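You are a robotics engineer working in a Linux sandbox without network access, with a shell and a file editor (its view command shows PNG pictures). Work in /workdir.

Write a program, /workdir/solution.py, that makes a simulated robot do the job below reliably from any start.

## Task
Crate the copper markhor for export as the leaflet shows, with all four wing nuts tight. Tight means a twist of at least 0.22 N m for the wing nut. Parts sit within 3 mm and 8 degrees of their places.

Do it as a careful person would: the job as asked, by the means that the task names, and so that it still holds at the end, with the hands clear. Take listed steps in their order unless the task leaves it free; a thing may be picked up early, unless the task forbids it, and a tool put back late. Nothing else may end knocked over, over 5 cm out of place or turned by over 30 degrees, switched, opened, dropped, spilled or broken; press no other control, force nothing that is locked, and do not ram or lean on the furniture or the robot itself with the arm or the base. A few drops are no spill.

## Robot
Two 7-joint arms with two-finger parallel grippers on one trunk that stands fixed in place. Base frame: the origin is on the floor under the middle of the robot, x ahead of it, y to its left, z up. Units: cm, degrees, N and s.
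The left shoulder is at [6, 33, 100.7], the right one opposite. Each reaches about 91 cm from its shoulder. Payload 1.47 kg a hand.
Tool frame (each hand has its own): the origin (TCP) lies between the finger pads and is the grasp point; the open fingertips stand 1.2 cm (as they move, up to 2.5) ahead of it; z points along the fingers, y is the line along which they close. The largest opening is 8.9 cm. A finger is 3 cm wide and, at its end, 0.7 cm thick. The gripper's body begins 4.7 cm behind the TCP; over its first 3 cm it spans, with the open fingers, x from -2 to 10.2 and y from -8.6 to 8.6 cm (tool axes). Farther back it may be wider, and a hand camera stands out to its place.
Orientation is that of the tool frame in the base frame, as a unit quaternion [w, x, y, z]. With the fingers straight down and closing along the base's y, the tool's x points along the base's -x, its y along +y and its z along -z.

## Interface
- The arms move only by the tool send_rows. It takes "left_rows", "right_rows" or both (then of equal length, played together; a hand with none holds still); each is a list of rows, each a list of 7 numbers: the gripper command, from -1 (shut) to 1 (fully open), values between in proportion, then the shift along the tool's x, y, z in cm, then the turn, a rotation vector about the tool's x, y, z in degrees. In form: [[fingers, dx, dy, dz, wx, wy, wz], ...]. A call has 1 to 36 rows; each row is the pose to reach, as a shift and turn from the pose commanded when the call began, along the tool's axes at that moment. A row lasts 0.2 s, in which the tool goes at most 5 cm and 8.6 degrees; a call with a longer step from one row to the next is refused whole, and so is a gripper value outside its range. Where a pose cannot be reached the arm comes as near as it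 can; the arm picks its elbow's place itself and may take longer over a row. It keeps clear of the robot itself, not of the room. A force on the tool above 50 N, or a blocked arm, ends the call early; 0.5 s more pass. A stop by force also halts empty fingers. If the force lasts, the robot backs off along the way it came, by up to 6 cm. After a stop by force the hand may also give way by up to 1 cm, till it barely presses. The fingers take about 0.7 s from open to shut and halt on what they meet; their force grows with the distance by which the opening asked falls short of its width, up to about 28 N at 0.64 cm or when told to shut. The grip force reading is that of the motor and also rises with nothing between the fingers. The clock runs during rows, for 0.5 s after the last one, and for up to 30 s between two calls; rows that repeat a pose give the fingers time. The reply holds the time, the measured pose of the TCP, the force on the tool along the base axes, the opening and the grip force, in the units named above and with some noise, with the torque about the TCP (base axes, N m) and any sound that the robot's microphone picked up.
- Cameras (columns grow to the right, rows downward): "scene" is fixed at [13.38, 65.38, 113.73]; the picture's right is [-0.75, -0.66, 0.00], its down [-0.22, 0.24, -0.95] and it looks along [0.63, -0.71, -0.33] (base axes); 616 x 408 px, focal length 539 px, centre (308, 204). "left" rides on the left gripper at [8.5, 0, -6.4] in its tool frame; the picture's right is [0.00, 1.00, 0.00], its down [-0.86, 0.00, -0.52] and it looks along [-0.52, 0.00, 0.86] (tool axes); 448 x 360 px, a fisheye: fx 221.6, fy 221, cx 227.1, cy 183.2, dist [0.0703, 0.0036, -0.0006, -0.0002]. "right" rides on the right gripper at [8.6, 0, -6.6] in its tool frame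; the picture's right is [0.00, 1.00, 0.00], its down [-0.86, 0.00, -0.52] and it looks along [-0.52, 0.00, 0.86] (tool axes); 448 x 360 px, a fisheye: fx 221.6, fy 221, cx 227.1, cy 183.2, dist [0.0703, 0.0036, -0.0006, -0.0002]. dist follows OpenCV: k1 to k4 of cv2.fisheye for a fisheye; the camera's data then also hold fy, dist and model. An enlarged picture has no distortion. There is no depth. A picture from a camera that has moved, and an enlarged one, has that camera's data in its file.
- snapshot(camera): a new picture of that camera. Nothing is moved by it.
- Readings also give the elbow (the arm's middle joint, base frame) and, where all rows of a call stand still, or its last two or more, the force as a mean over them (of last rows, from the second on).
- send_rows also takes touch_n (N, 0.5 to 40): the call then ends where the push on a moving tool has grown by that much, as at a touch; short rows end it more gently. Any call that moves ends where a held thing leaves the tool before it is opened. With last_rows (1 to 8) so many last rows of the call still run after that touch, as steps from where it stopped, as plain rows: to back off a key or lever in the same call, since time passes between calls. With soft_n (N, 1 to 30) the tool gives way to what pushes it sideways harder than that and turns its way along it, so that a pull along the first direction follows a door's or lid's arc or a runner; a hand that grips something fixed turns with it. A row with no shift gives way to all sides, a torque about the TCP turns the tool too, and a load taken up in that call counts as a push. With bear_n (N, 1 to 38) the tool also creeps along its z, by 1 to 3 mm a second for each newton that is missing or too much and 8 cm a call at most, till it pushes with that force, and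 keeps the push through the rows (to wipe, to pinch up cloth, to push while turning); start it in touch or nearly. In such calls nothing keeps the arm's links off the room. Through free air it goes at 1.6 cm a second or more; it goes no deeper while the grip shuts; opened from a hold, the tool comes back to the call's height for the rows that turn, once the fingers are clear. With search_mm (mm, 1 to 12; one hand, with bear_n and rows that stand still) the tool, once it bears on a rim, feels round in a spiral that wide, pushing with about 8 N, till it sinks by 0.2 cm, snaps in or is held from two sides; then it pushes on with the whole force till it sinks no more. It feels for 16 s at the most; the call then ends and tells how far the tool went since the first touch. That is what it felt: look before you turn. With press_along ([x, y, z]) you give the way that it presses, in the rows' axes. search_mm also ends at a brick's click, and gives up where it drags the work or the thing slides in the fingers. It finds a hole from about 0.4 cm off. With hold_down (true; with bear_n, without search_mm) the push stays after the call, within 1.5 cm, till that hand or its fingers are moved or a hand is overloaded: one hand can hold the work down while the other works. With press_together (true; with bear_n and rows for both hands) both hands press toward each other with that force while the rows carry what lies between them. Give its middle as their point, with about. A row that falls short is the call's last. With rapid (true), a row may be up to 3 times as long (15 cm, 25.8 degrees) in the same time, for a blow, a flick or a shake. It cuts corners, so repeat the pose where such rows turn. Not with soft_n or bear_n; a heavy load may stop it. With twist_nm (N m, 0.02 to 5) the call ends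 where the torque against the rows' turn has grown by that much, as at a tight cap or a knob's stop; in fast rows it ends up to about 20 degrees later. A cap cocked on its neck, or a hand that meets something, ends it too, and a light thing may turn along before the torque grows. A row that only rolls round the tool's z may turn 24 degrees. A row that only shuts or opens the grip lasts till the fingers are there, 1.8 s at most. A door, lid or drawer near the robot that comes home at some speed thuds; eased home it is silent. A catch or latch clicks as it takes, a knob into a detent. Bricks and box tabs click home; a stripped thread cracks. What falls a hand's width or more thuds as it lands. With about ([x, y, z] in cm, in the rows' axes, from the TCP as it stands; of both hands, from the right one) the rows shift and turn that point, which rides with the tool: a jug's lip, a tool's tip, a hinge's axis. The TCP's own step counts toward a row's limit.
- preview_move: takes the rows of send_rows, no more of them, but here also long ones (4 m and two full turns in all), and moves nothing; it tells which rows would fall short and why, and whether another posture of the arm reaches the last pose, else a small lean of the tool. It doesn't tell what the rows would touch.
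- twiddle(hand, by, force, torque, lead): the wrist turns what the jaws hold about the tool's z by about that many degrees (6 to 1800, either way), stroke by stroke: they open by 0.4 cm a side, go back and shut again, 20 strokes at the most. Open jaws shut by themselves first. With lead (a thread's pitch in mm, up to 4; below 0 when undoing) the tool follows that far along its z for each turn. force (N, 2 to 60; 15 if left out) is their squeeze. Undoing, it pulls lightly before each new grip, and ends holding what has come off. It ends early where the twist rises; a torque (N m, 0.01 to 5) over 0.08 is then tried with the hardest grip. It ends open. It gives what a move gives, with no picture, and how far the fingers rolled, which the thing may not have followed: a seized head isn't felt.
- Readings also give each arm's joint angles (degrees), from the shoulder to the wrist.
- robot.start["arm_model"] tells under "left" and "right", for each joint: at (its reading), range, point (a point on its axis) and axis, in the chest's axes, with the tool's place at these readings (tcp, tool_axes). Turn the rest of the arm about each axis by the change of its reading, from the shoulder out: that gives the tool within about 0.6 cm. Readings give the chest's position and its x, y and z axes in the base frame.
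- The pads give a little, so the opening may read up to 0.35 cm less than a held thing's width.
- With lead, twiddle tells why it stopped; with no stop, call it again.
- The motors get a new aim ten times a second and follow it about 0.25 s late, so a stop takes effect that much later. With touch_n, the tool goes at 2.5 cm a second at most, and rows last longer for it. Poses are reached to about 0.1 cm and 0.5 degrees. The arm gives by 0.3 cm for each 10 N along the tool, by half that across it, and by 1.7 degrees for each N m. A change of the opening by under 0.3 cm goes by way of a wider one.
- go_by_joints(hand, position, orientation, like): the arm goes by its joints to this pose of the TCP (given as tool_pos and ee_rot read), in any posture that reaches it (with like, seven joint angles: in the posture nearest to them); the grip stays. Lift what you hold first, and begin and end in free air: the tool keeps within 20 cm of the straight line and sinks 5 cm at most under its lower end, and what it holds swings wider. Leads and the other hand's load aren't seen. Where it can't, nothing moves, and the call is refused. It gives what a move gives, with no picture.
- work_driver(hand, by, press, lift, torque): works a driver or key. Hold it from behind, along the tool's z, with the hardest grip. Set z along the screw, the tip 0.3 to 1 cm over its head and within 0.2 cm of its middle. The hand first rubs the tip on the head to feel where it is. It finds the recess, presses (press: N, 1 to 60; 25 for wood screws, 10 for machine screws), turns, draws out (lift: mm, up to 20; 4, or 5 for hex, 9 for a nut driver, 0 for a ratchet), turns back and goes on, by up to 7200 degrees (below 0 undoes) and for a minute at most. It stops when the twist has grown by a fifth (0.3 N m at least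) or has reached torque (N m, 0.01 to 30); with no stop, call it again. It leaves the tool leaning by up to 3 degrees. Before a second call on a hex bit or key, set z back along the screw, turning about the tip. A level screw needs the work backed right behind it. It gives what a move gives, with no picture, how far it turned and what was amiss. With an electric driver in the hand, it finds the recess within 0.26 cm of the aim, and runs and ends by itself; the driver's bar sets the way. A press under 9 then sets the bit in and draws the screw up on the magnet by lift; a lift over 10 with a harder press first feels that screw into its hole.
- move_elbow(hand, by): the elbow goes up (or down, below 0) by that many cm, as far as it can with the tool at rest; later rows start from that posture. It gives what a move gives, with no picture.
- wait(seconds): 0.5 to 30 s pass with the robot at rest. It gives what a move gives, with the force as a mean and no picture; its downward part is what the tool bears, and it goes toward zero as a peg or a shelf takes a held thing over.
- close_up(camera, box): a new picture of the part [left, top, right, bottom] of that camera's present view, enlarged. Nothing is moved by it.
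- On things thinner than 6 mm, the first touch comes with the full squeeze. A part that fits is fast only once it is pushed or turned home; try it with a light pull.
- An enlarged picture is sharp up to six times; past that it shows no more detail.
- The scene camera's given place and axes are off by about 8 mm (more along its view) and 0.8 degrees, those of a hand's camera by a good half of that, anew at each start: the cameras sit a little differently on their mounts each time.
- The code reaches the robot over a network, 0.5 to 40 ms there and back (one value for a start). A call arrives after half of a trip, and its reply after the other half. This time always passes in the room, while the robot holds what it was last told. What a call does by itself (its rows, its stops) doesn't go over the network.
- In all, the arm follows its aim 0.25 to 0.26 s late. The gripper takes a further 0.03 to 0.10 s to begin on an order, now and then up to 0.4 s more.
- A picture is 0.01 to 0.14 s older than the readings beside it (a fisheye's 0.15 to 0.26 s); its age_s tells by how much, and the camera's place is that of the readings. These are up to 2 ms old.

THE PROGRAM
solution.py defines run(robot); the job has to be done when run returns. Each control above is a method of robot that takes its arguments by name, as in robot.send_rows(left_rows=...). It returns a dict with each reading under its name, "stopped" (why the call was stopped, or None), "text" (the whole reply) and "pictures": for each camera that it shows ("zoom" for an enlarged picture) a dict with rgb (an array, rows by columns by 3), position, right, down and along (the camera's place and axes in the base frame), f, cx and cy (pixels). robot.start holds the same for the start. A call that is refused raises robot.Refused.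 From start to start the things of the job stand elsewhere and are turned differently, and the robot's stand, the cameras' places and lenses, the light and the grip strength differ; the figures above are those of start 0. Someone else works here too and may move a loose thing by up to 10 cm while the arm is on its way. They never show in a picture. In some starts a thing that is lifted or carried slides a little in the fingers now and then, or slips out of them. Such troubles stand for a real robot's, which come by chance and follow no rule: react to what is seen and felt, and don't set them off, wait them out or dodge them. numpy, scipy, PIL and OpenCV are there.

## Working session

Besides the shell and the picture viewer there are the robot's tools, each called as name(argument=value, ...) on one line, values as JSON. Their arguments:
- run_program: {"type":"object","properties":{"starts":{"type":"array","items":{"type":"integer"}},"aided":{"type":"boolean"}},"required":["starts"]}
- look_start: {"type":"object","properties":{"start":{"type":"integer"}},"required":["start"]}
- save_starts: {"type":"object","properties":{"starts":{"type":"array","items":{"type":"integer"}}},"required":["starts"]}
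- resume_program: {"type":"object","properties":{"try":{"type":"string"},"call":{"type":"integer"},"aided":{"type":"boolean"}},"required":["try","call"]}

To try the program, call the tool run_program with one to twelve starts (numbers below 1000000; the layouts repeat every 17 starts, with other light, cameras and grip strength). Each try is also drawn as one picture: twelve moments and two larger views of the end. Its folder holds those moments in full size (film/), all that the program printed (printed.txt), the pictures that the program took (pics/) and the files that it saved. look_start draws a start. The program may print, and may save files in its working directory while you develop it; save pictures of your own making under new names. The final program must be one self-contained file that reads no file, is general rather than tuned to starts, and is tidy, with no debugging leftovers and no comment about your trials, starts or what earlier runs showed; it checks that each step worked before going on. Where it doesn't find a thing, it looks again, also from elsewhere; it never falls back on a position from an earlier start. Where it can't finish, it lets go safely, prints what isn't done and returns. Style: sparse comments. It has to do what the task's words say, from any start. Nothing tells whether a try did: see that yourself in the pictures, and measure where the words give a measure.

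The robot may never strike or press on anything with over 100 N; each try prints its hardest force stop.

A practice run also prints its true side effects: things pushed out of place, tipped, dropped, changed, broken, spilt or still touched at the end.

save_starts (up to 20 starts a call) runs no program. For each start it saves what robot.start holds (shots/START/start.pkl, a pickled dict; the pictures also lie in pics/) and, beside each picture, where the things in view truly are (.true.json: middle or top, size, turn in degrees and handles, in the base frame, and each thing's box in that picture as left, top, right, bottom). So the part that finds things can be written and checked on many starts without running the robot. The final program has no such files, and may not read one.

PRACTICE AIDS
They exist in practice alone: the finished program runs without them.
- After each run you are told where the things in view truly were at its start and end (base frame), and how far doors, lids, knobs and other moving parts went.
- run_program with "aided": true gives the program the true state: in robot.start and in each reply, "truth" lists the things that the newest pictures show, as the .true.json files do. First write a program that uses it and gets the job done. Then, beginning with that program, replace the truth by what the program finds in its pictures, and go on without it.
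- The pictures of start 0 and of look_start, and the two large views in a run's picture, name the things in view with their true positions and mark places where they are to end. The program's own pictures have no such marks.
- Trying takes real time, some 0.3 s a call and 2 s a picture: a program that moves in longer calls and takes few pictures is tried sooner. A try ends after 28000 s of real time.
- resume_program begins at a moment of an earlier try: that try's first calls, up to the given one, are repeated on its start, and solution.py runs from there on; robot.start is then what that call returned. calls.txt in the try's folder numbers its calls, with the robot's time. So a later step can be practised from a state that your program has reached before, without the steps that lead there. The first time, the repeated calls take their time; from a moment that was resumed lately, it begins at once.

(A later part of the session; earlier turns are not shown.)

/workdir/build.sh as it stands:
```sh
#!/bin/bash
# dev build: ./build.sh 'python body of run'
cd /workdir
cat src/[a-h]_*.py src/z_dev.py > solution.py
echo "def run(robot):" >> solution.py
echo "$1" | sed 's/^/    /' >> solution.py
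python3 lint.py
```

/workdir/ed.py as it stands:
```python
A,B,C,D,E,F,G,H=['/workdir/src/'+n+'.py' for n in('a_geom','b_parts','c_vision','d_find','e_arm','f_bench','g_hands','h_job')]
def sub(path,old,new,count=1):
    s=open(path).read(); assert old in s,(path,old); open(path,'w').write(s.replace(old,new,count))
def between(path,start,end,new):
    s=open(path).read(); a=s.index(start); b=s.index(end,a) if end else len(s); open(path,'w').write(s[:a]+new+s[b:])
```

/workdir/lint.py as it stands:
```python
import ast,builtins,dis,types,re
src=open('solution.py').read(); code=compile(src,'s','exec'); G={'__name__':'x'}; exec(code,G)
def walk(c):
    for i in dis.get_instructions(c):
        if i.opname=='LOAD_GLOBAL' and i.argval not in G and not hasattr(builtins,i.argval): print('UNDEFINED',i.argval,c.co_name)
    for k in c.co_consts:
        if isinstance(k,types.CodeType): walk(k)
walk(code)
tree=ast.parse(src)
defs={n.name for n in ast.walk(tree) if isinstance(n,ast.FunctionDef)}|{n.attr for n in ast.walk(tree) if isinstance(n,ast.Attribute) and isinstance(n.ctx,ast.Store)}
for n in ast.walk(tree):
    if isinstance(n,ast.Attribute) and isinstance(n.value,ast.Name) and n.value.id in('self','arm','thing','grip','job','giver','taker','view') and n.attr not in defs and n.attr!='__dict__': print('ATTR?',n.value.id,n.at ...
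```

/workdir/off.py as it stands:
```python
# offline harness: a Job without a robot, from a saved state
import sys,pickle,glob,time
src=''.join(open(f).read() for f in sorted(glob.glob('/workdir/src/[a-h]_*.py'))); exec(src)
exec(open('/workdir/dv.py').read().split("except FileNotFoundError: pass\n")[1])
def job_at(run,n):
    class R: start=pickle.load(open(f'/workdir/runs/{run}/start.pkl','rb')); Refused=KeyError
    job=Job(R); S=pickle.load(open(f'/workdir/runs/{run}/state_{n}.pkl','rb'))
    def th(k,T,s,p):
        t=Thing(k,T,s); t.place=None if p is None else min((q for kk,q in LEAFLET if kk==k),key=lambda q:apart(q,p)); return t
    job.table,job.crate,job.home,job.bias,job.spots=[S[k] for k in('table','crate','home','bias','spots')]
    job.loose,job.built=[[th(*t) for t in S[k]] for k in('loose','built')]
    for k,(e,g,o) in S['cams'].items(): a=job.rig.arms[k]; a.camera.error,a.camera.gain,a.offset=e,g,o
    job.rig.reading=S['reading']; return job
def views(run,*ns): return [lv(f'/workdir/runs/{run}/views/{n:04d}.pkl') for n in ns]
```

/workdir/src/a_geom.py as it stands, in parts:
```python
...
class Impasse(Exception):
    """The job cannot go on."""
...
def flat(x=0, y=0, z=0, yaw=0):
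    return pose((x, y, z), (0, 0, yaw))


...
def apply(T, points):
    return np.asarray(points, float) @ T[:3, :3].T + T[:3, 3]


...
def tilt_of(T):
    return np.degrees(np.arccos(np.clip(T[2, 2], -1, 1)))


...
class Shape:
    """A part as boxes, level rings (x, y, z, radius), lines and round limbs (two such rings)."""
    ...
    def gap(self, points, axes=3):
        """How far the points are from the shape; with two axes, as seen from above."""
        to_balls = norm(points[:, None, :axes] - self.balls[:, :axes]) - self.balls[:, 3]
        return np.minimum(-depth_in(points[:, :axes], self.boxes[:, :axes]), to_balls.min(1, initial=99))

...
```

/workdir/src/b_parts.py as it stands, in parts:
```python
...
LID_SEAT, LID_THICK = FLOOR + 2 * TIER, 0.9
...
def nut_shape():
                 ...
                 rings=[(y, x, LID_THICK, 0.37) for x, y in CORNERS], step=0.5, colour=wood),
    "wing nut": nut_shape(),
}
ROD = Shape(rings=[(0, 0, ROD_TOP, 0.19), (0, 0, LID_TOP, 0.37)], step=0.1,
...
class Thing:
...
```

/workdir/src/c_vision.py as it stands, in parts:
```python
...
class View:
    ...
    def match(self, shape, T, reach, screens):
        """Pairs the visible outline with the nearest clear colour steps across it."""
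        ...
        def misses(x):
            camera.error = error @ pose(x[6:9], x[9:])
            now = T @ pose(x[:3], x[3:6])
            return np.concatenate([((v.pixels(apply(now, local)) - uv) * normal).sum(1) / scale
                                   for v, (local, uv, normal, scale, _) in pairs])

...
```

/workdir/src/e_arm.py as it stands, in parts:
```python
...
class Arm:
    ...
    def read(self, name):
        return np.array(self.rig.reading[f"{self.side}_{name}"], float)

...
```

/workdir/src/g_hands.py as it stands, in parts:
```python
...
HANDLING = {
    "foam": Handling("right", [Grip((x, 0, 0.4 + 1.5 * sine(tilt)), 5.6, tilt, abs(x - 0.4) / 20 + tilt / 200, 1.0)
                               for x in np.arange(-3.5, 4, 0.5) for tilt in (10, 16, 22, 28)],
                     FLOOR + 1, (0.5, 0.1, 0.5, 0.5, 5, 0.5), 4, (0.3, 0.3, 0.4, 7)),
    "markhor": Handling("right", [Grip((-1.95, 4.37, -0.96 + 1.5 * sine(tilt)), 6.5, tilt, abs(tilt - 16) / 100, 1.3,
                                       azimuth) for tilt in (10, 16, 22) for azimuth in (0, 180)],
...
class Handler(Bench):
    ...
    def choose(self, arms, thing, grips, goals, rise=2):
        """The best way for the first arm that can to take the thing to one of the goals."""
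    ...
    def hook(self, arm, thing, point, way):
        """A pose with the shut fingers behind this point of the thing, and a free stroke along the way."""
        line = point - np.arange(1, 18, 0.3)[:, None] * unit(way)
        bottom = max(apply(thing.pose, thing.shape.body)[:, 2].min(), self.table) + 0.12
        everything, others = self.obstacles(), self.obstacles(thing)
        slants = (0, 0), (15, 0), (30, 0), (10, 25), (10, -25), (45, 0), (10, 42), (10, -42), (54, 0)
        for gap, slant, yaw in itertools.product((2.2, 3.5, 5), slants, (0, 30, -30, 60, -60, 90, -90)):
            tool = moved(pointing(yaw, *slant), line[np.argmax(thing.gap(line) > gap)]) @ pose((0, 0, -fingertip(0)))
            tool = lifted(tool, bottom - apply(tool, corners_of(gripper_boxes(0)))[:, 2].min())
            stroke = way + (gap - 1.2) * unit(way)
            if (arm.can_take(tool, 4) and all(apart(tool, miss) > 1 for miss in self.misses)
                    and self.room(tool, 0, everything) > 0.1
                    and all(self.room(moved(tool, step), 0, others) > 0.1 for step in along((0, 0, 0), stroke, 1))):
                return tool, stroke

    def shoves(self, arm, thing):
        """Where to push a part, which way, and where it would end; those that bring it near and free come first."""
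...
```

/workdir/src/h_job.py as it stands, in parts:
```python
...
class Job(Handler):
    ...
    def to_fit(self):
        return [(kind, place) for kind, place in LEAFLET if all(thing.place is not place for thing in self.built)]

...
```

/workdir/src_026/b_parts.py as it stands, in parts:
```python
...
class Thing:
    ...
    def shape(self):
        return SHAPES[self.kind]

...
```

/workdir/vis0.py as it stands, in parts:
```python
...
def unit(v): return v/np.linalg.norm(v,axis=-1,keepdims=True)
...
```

run_program(starts=[31,47,19,20])

```text
start 31: the program ran to its end; ended at 2441 s after 1228 calls; force stops 0; side effects: none; picture: runs/037_start31/film.png
truly, at the start (base frame, cm): foam bed middle [60.2, 4.8, 75.6], turned -88.0 degrees; copper markhor miniature middle [60.1, -8.1, 76.0], turned -5.0 degrees; grooved post middle [57.9, 20.2, 77.7], turned -84.0 degrees; grooved post middle [73.0, 9.5, 77.7], turned -97.0 degrees; grooved post middle [66.9, 20.8, 77.7], turned -75.0 degrees; grooved post middle [58.7, 14.3, 77.7], turned -109.0 degrees; long slat middle [72.4, 21.2, 75.8], turned -103.0 degrees; long slat middle [77.0, 25.0, 75.8], turned -90.0 degrees; long slat middle [86.3, 23.5, 75.8], turned -90.0 degrees; long slat middle [84.0, 25.0, 75.8], turned -90.0 degrees; short slat middle [56.0, 31.5, 75.8], turned -90.0 degrees; short slat middle [59.5, 31.5, 75.8], turned -90.0 degrees; short slat middle [63.0, 31.5, 75.8], turned -90.0 degrees; short slat middle [66.5, 31.5, 75.8], turned -90.0 degrees; crate lid middle [71.5, -33.5, 75.2], turned -92.0 degrees; wing nut middle [60.2, -26.3, 74.9], turned -78.0 degrees
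truly, at the end (base frame, cm): foam bed middle [56.4, -11.7, 77.8], turned 96.0 degrees; copper markhor miniature middle [56.4, -12.1, 79.6], turned 5.0 degrees; grooved post middle [49.2, -2.8, 79.9], turned -85.0 degrees; grooved post middle [63.6, -20.5, 79.9], turned -86.0 degrees; grooved post middle [50.8, -21.6, 79.9], turned -175.0 degrees; grooved post middle [62.0, -1.8, 79.9], turned -85.0 degrees; long slat middle [49.9, -12.3, 78.0], turned -85.0 degrees; long slat middle [62.7, -11.2, 78.0], turned -85.0 degrees; long slat middle [86.3, 23.5, 75.8], turned -90.0 degrees; long slat middle [84.0, 25.0, 75.8], turned -90.0 degrees; short slat middle [56.3, 31.3, 75.8], turned -90.0 degrees; short slat middle [59.5, 31.5, 75.8], turned -90.0 degrees; short slat middle [63.0, 31.5, 75.8], turned -90.0 degrees; short slat middle [66.5, 31.5, 75.8], turned -90.0 degrees; crate lid middle [71.5, -33.5, 75.2], turned -92.0 degrees; wing nut middle [60.2, -26.3, 74.9], turned -78.0 degrees
Setback: the long slat does not sit in its place.
Setback: the markhor is out of reach.
Setback: the crate is not where it was.
Setback: the long slat is not where it was.
Setback: there is no way to grip the short slat.
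Setback: there is no way to grip the short slat.
Setback: the short slat is out of reach.
Setback: the short slat is out of reach.
Setback: the short slat is out of reach.
Setback: the short slat is out of reach.
Setback: the short slat is out of reach.
Stopped: the short slat is out of reach. Not done: fitting the short slat, fitting the long slat, fitting the lid, fitting the wing nut, tightening the wing nuts, putting the crate back.

start 47: the program ran to its end; ended at 1886 s after 1458 calls; force stops 0; side effects: none; picture: runs/037_start47/film.png
truly, at the start (base frame, cm): foam bed middle [59.3, 4.4, 75.6], turned -74.0 degrees; copper markhor miniature middle [59.2, -14.0, 76.0], turned 6.0 degrees; grooved post middle [52.4, 19.0, 77.7], turned -89.0 degrees; grooved post middle [69.3, 11.5, 77.7], turned -110.0 degrees; grooved post middle [63.5, 19.3, 77.7], turned -97.0 degrees; grooved post middle [68.7, 18.0, 77.7], turned -100.0 degrees; long slat middle [73.9, 27.1, 75.8], turned -86.0 degrees; long slat middle [88.0, 27.1, 75.8], turned -81.0 degrees; long slat middle [76.9, 30.3, 75.8], turned -91.0 degrees; long slat middle [84.0, 25.0, 75.8], turned -90.0 degrees; short slat middle [56.0, 31.5, 75.8], turned -90.0 degrees; short slat middle [59.5, 31.5, 75.8], turned -90.0 degrees; short slat middle [63.0, 31.5, 75.8], turned -90.0 degrees; short slat middle [66.5, 31.5, 75.8], turned -90.0 degrees; crate lid middle [76.8, -38.2, 75.2], turned -106.0 degrees; wing nut middle [57.8, -25.9, 74.9], turned -64.0 degrees
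truly, at the end (base frame, cm): foam bed middle [75.3, -5.0, 77.8], turned -90.0 degrees; copper markhor miniature middle [75.2, -5.5, 79.6], turned 1.0 degrees; grooved post middle [81.7, -14.4, 79.9], turned -91.0 degrees; grooved post middle [81.8, 4.4, 79.9], turned -90.0 degrees; grooved post middle [69.0, 4.4, 79.9], turned -92.0 degrees; grooved post middle [69.0, -14.4, 79.9], turned 179.0 degrees; long slat middle [68.9, -5.0, 78.0], turned 90.0 degrees; long slat middle [81.7, -5.0, 81.7], turned -90.0 degrees; long slat middle [68.9, -5.0, 81.7], turned -90.0 degrees; long slat middle [81.7, -5.0, 78.0], turned -90.0 degrees; short slat middle [75.4, -14.4, 78.0], turned -180.0 degrees; short slat middle [75.4, 4.4, 78.0], turned 0.0 degrees; short slat middle [75.4, -14.4, 81.7], turned -180.0 degrees; short slat middle [75.4, 4.4, 81.7], turned 0.0 degrees; crate lid middle [75.4, -5.0, 84.8], turned 90.0 degrees; wing nut middle [68.9, -14.4, 85.3], turned -45.0 degrees
Setback: the crate is not where it was.
The markhor is crated and all four wing nuts are tight.

start 19: the program ran to its end; ended at 1816 s after 1450 calls; force stops 0; side effects: none; picture: runs/037_start19/film.png
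truly, at the start (base frame, cm): foam bed middle [57.6, 9.3, 75.6], turned -81.0 degrees; copper markhor miniature middle [57.7, -10.9, 76.0], turned 6.0 degrees; grooved post middle [55.4, 21.6, 77.7], turned -116.0 degrees; grooved post middle [71.6, 10.8, 77.7], turned -86.0 degrees; grooved post middle [69.8, 16.3, 77.7], turned -67.0 degrees; grooved post middle [63.6, 19.0, 77.7], turned -121.0 degrees; long slat middle [73.5, 25.0, 75.8], turned -90.0 degrees; long slat middle [77.0, 25.0, 75.8], turned -90.0 degrees; long slat middle [80.5, 25.0, 75.8], turned -90.0 degrees; long slat middle [84.0, 25.0, 75.8], turned -90.0 degrees; short slat middle [56.0, 31.5, 75.8], turned -90.0 degrees; short slat middle [59.5, 31.5, 75.8], turned -90.0 degrees; short slat middle [63.0, 31.5, 75.8], turned -90.0 degrees; short slat middle [66.5, 31.5, 75.8], turned -90.0 degrees; crate lid middle [77.3, -30.7, 75.2], turned -71.0 degrees; wing nut middle [59.8, -22.5, 74.9], turned -85.0 degrees
truly, at the end (base frame, cm): foam bed middle [75.3, -5.0, 77.8], turned -90.0 degrees; copper markhor miniature middle [75.3, -5.6, 79.6], turned 0.0 degrees; grooved post middle [69.0, -14.4, 79.9], turned 179.0 degrees; grooved post middle [81.8, 4.4, 79.9], turned -90.0 degrees; grooved post middle [81.7, -14.4, 79.9], turned -89.0 degrees; grooved post middle [69.0, 4.4, 79.9], turned -91.0 degrees; long slat middle [68.9, -5.0, 78.0], turned -90.0 degrees; long slat middle [81.7, -5.0, 78.0], turned -90.0 degrees; long slat middle [68.9, -5.0, 81.7], turned 90.0 degrees; long slat middle [81.7, -5.0, 81.7], turned -90.0 degrees; short slat middle [75.4, -14.4, 78.0], turned 180.0 degrees; short slat middle [75.3, 4.4, 78.0], turned 0.0 degrees; short slat middle [75.4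, -14.5, 81.7], turned -180.0 degrees; short slat middle [75.4, 4.4, 81.7], turned 0.0 degrees; crate lid middle [75.3, -5.0, 84.8], turned -90.0 degrees; wing nut middle [68.9, -14.4, 85.3], turned -47.0 degrees
The markhor is crated and all four wing nuts are tight.

start 20: the program ran to its end; ended at 2252 s after 1716 calls; force stops 0; side effects: none; picture: runs/037_start20/film.png
truly, at the start (base frame, cm): foam bed middle [58.9, 4.8, 75.6], turned -93.0 degrees; copper markhor miniature middle [59.9, -8.1, 76.0], turned 0.0 degrees; grooved post middle [55.9, 20.4, 77.7], turned -98.0 degrees; grooved post middle [62.3, 19.8, 77.7], turned -122.0 degrees; grooved post middle [54.2, 14.6, 77.7], turned -51.0 degrees; grooved post middle [62.8, 11.0, 77.7], turned -103.0 degrees; long slat middle [69.7, 19.8, 75.8], turned -90.0 degrees; long slat middle [86.6, 16.3, 75.8], turned -90.0 degrees; long slat middle [76.7, 28.7, 75.8], turned -95.0 degrees; long slat middle [91.0, 18.0, 75.8], turned -105.0 degrees; short slat middle [56.0, 31.5, 75.8], turned -90.0 degrees; short slat middle [59.5, 31.5, 75.8], turned -90.0 degrees; short slat middle [63.0, 31.5, 75.8], turned -90.0 degrees; short slat middle [66.5, 31.5, 75.8], turned -90.0 degrees; crate lid middle [86.8, -31.3, 75.2], turned -88.0 degrees; wing nut middle [71.3, -20.6, 74.9], turned -102.0 degrees
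truly, at the end (base frame, cm): foam bed middle [75.3, -5.0, 77.8], turned -90.0 degrees; copper markhor miniature middle [75.3, -5.5, 79.6], turned 1.0 degrees; grooved post middle [69.0, -14.5, 79.9], turned 180.0 degrees; grooved post middle [69.0, 4.3, 79.9], turned -93.0 degrees; grooved post middle [81.8, -14.5, 79.9], turned 0.0 degrees; grooved post middle [81.8, 4.3, 79.9], turned -88.0 degrees; long slat middle [69.0, -5.0, 78.0], turned -90.0 degrees; long slat middle [81.8, -5.1, 78.0], turned -90.0 degrees; long slat middle [69.0, -5.1, 81.7], turned -90.0 degrees; long slat middle [81.8, -5.0, 81.7], turned 90.0 degrees; short slat middle [75.4, -14.4, 78.0], turned 180.0 degrees; short slat middle [75.4, 4.3, 78.0], turned 0.0 degrees; short slat middle [75.4, -14.5, 81.7], turned 180.0 degrees; short slat middle [75.4, 4.3, 81.7], turned 0.0 degrees; crate lid middle [75.4, -5.1, 84.8], turned 90.0 degrees; wing nut middle [68.9, -14.4, 85.3], turned 134.0 degrees
Setback: the short slat slipped out of the left hand.
Setback: there is no way to grip the lid.
The markhor is crated and all four wing nuts are tight.
```

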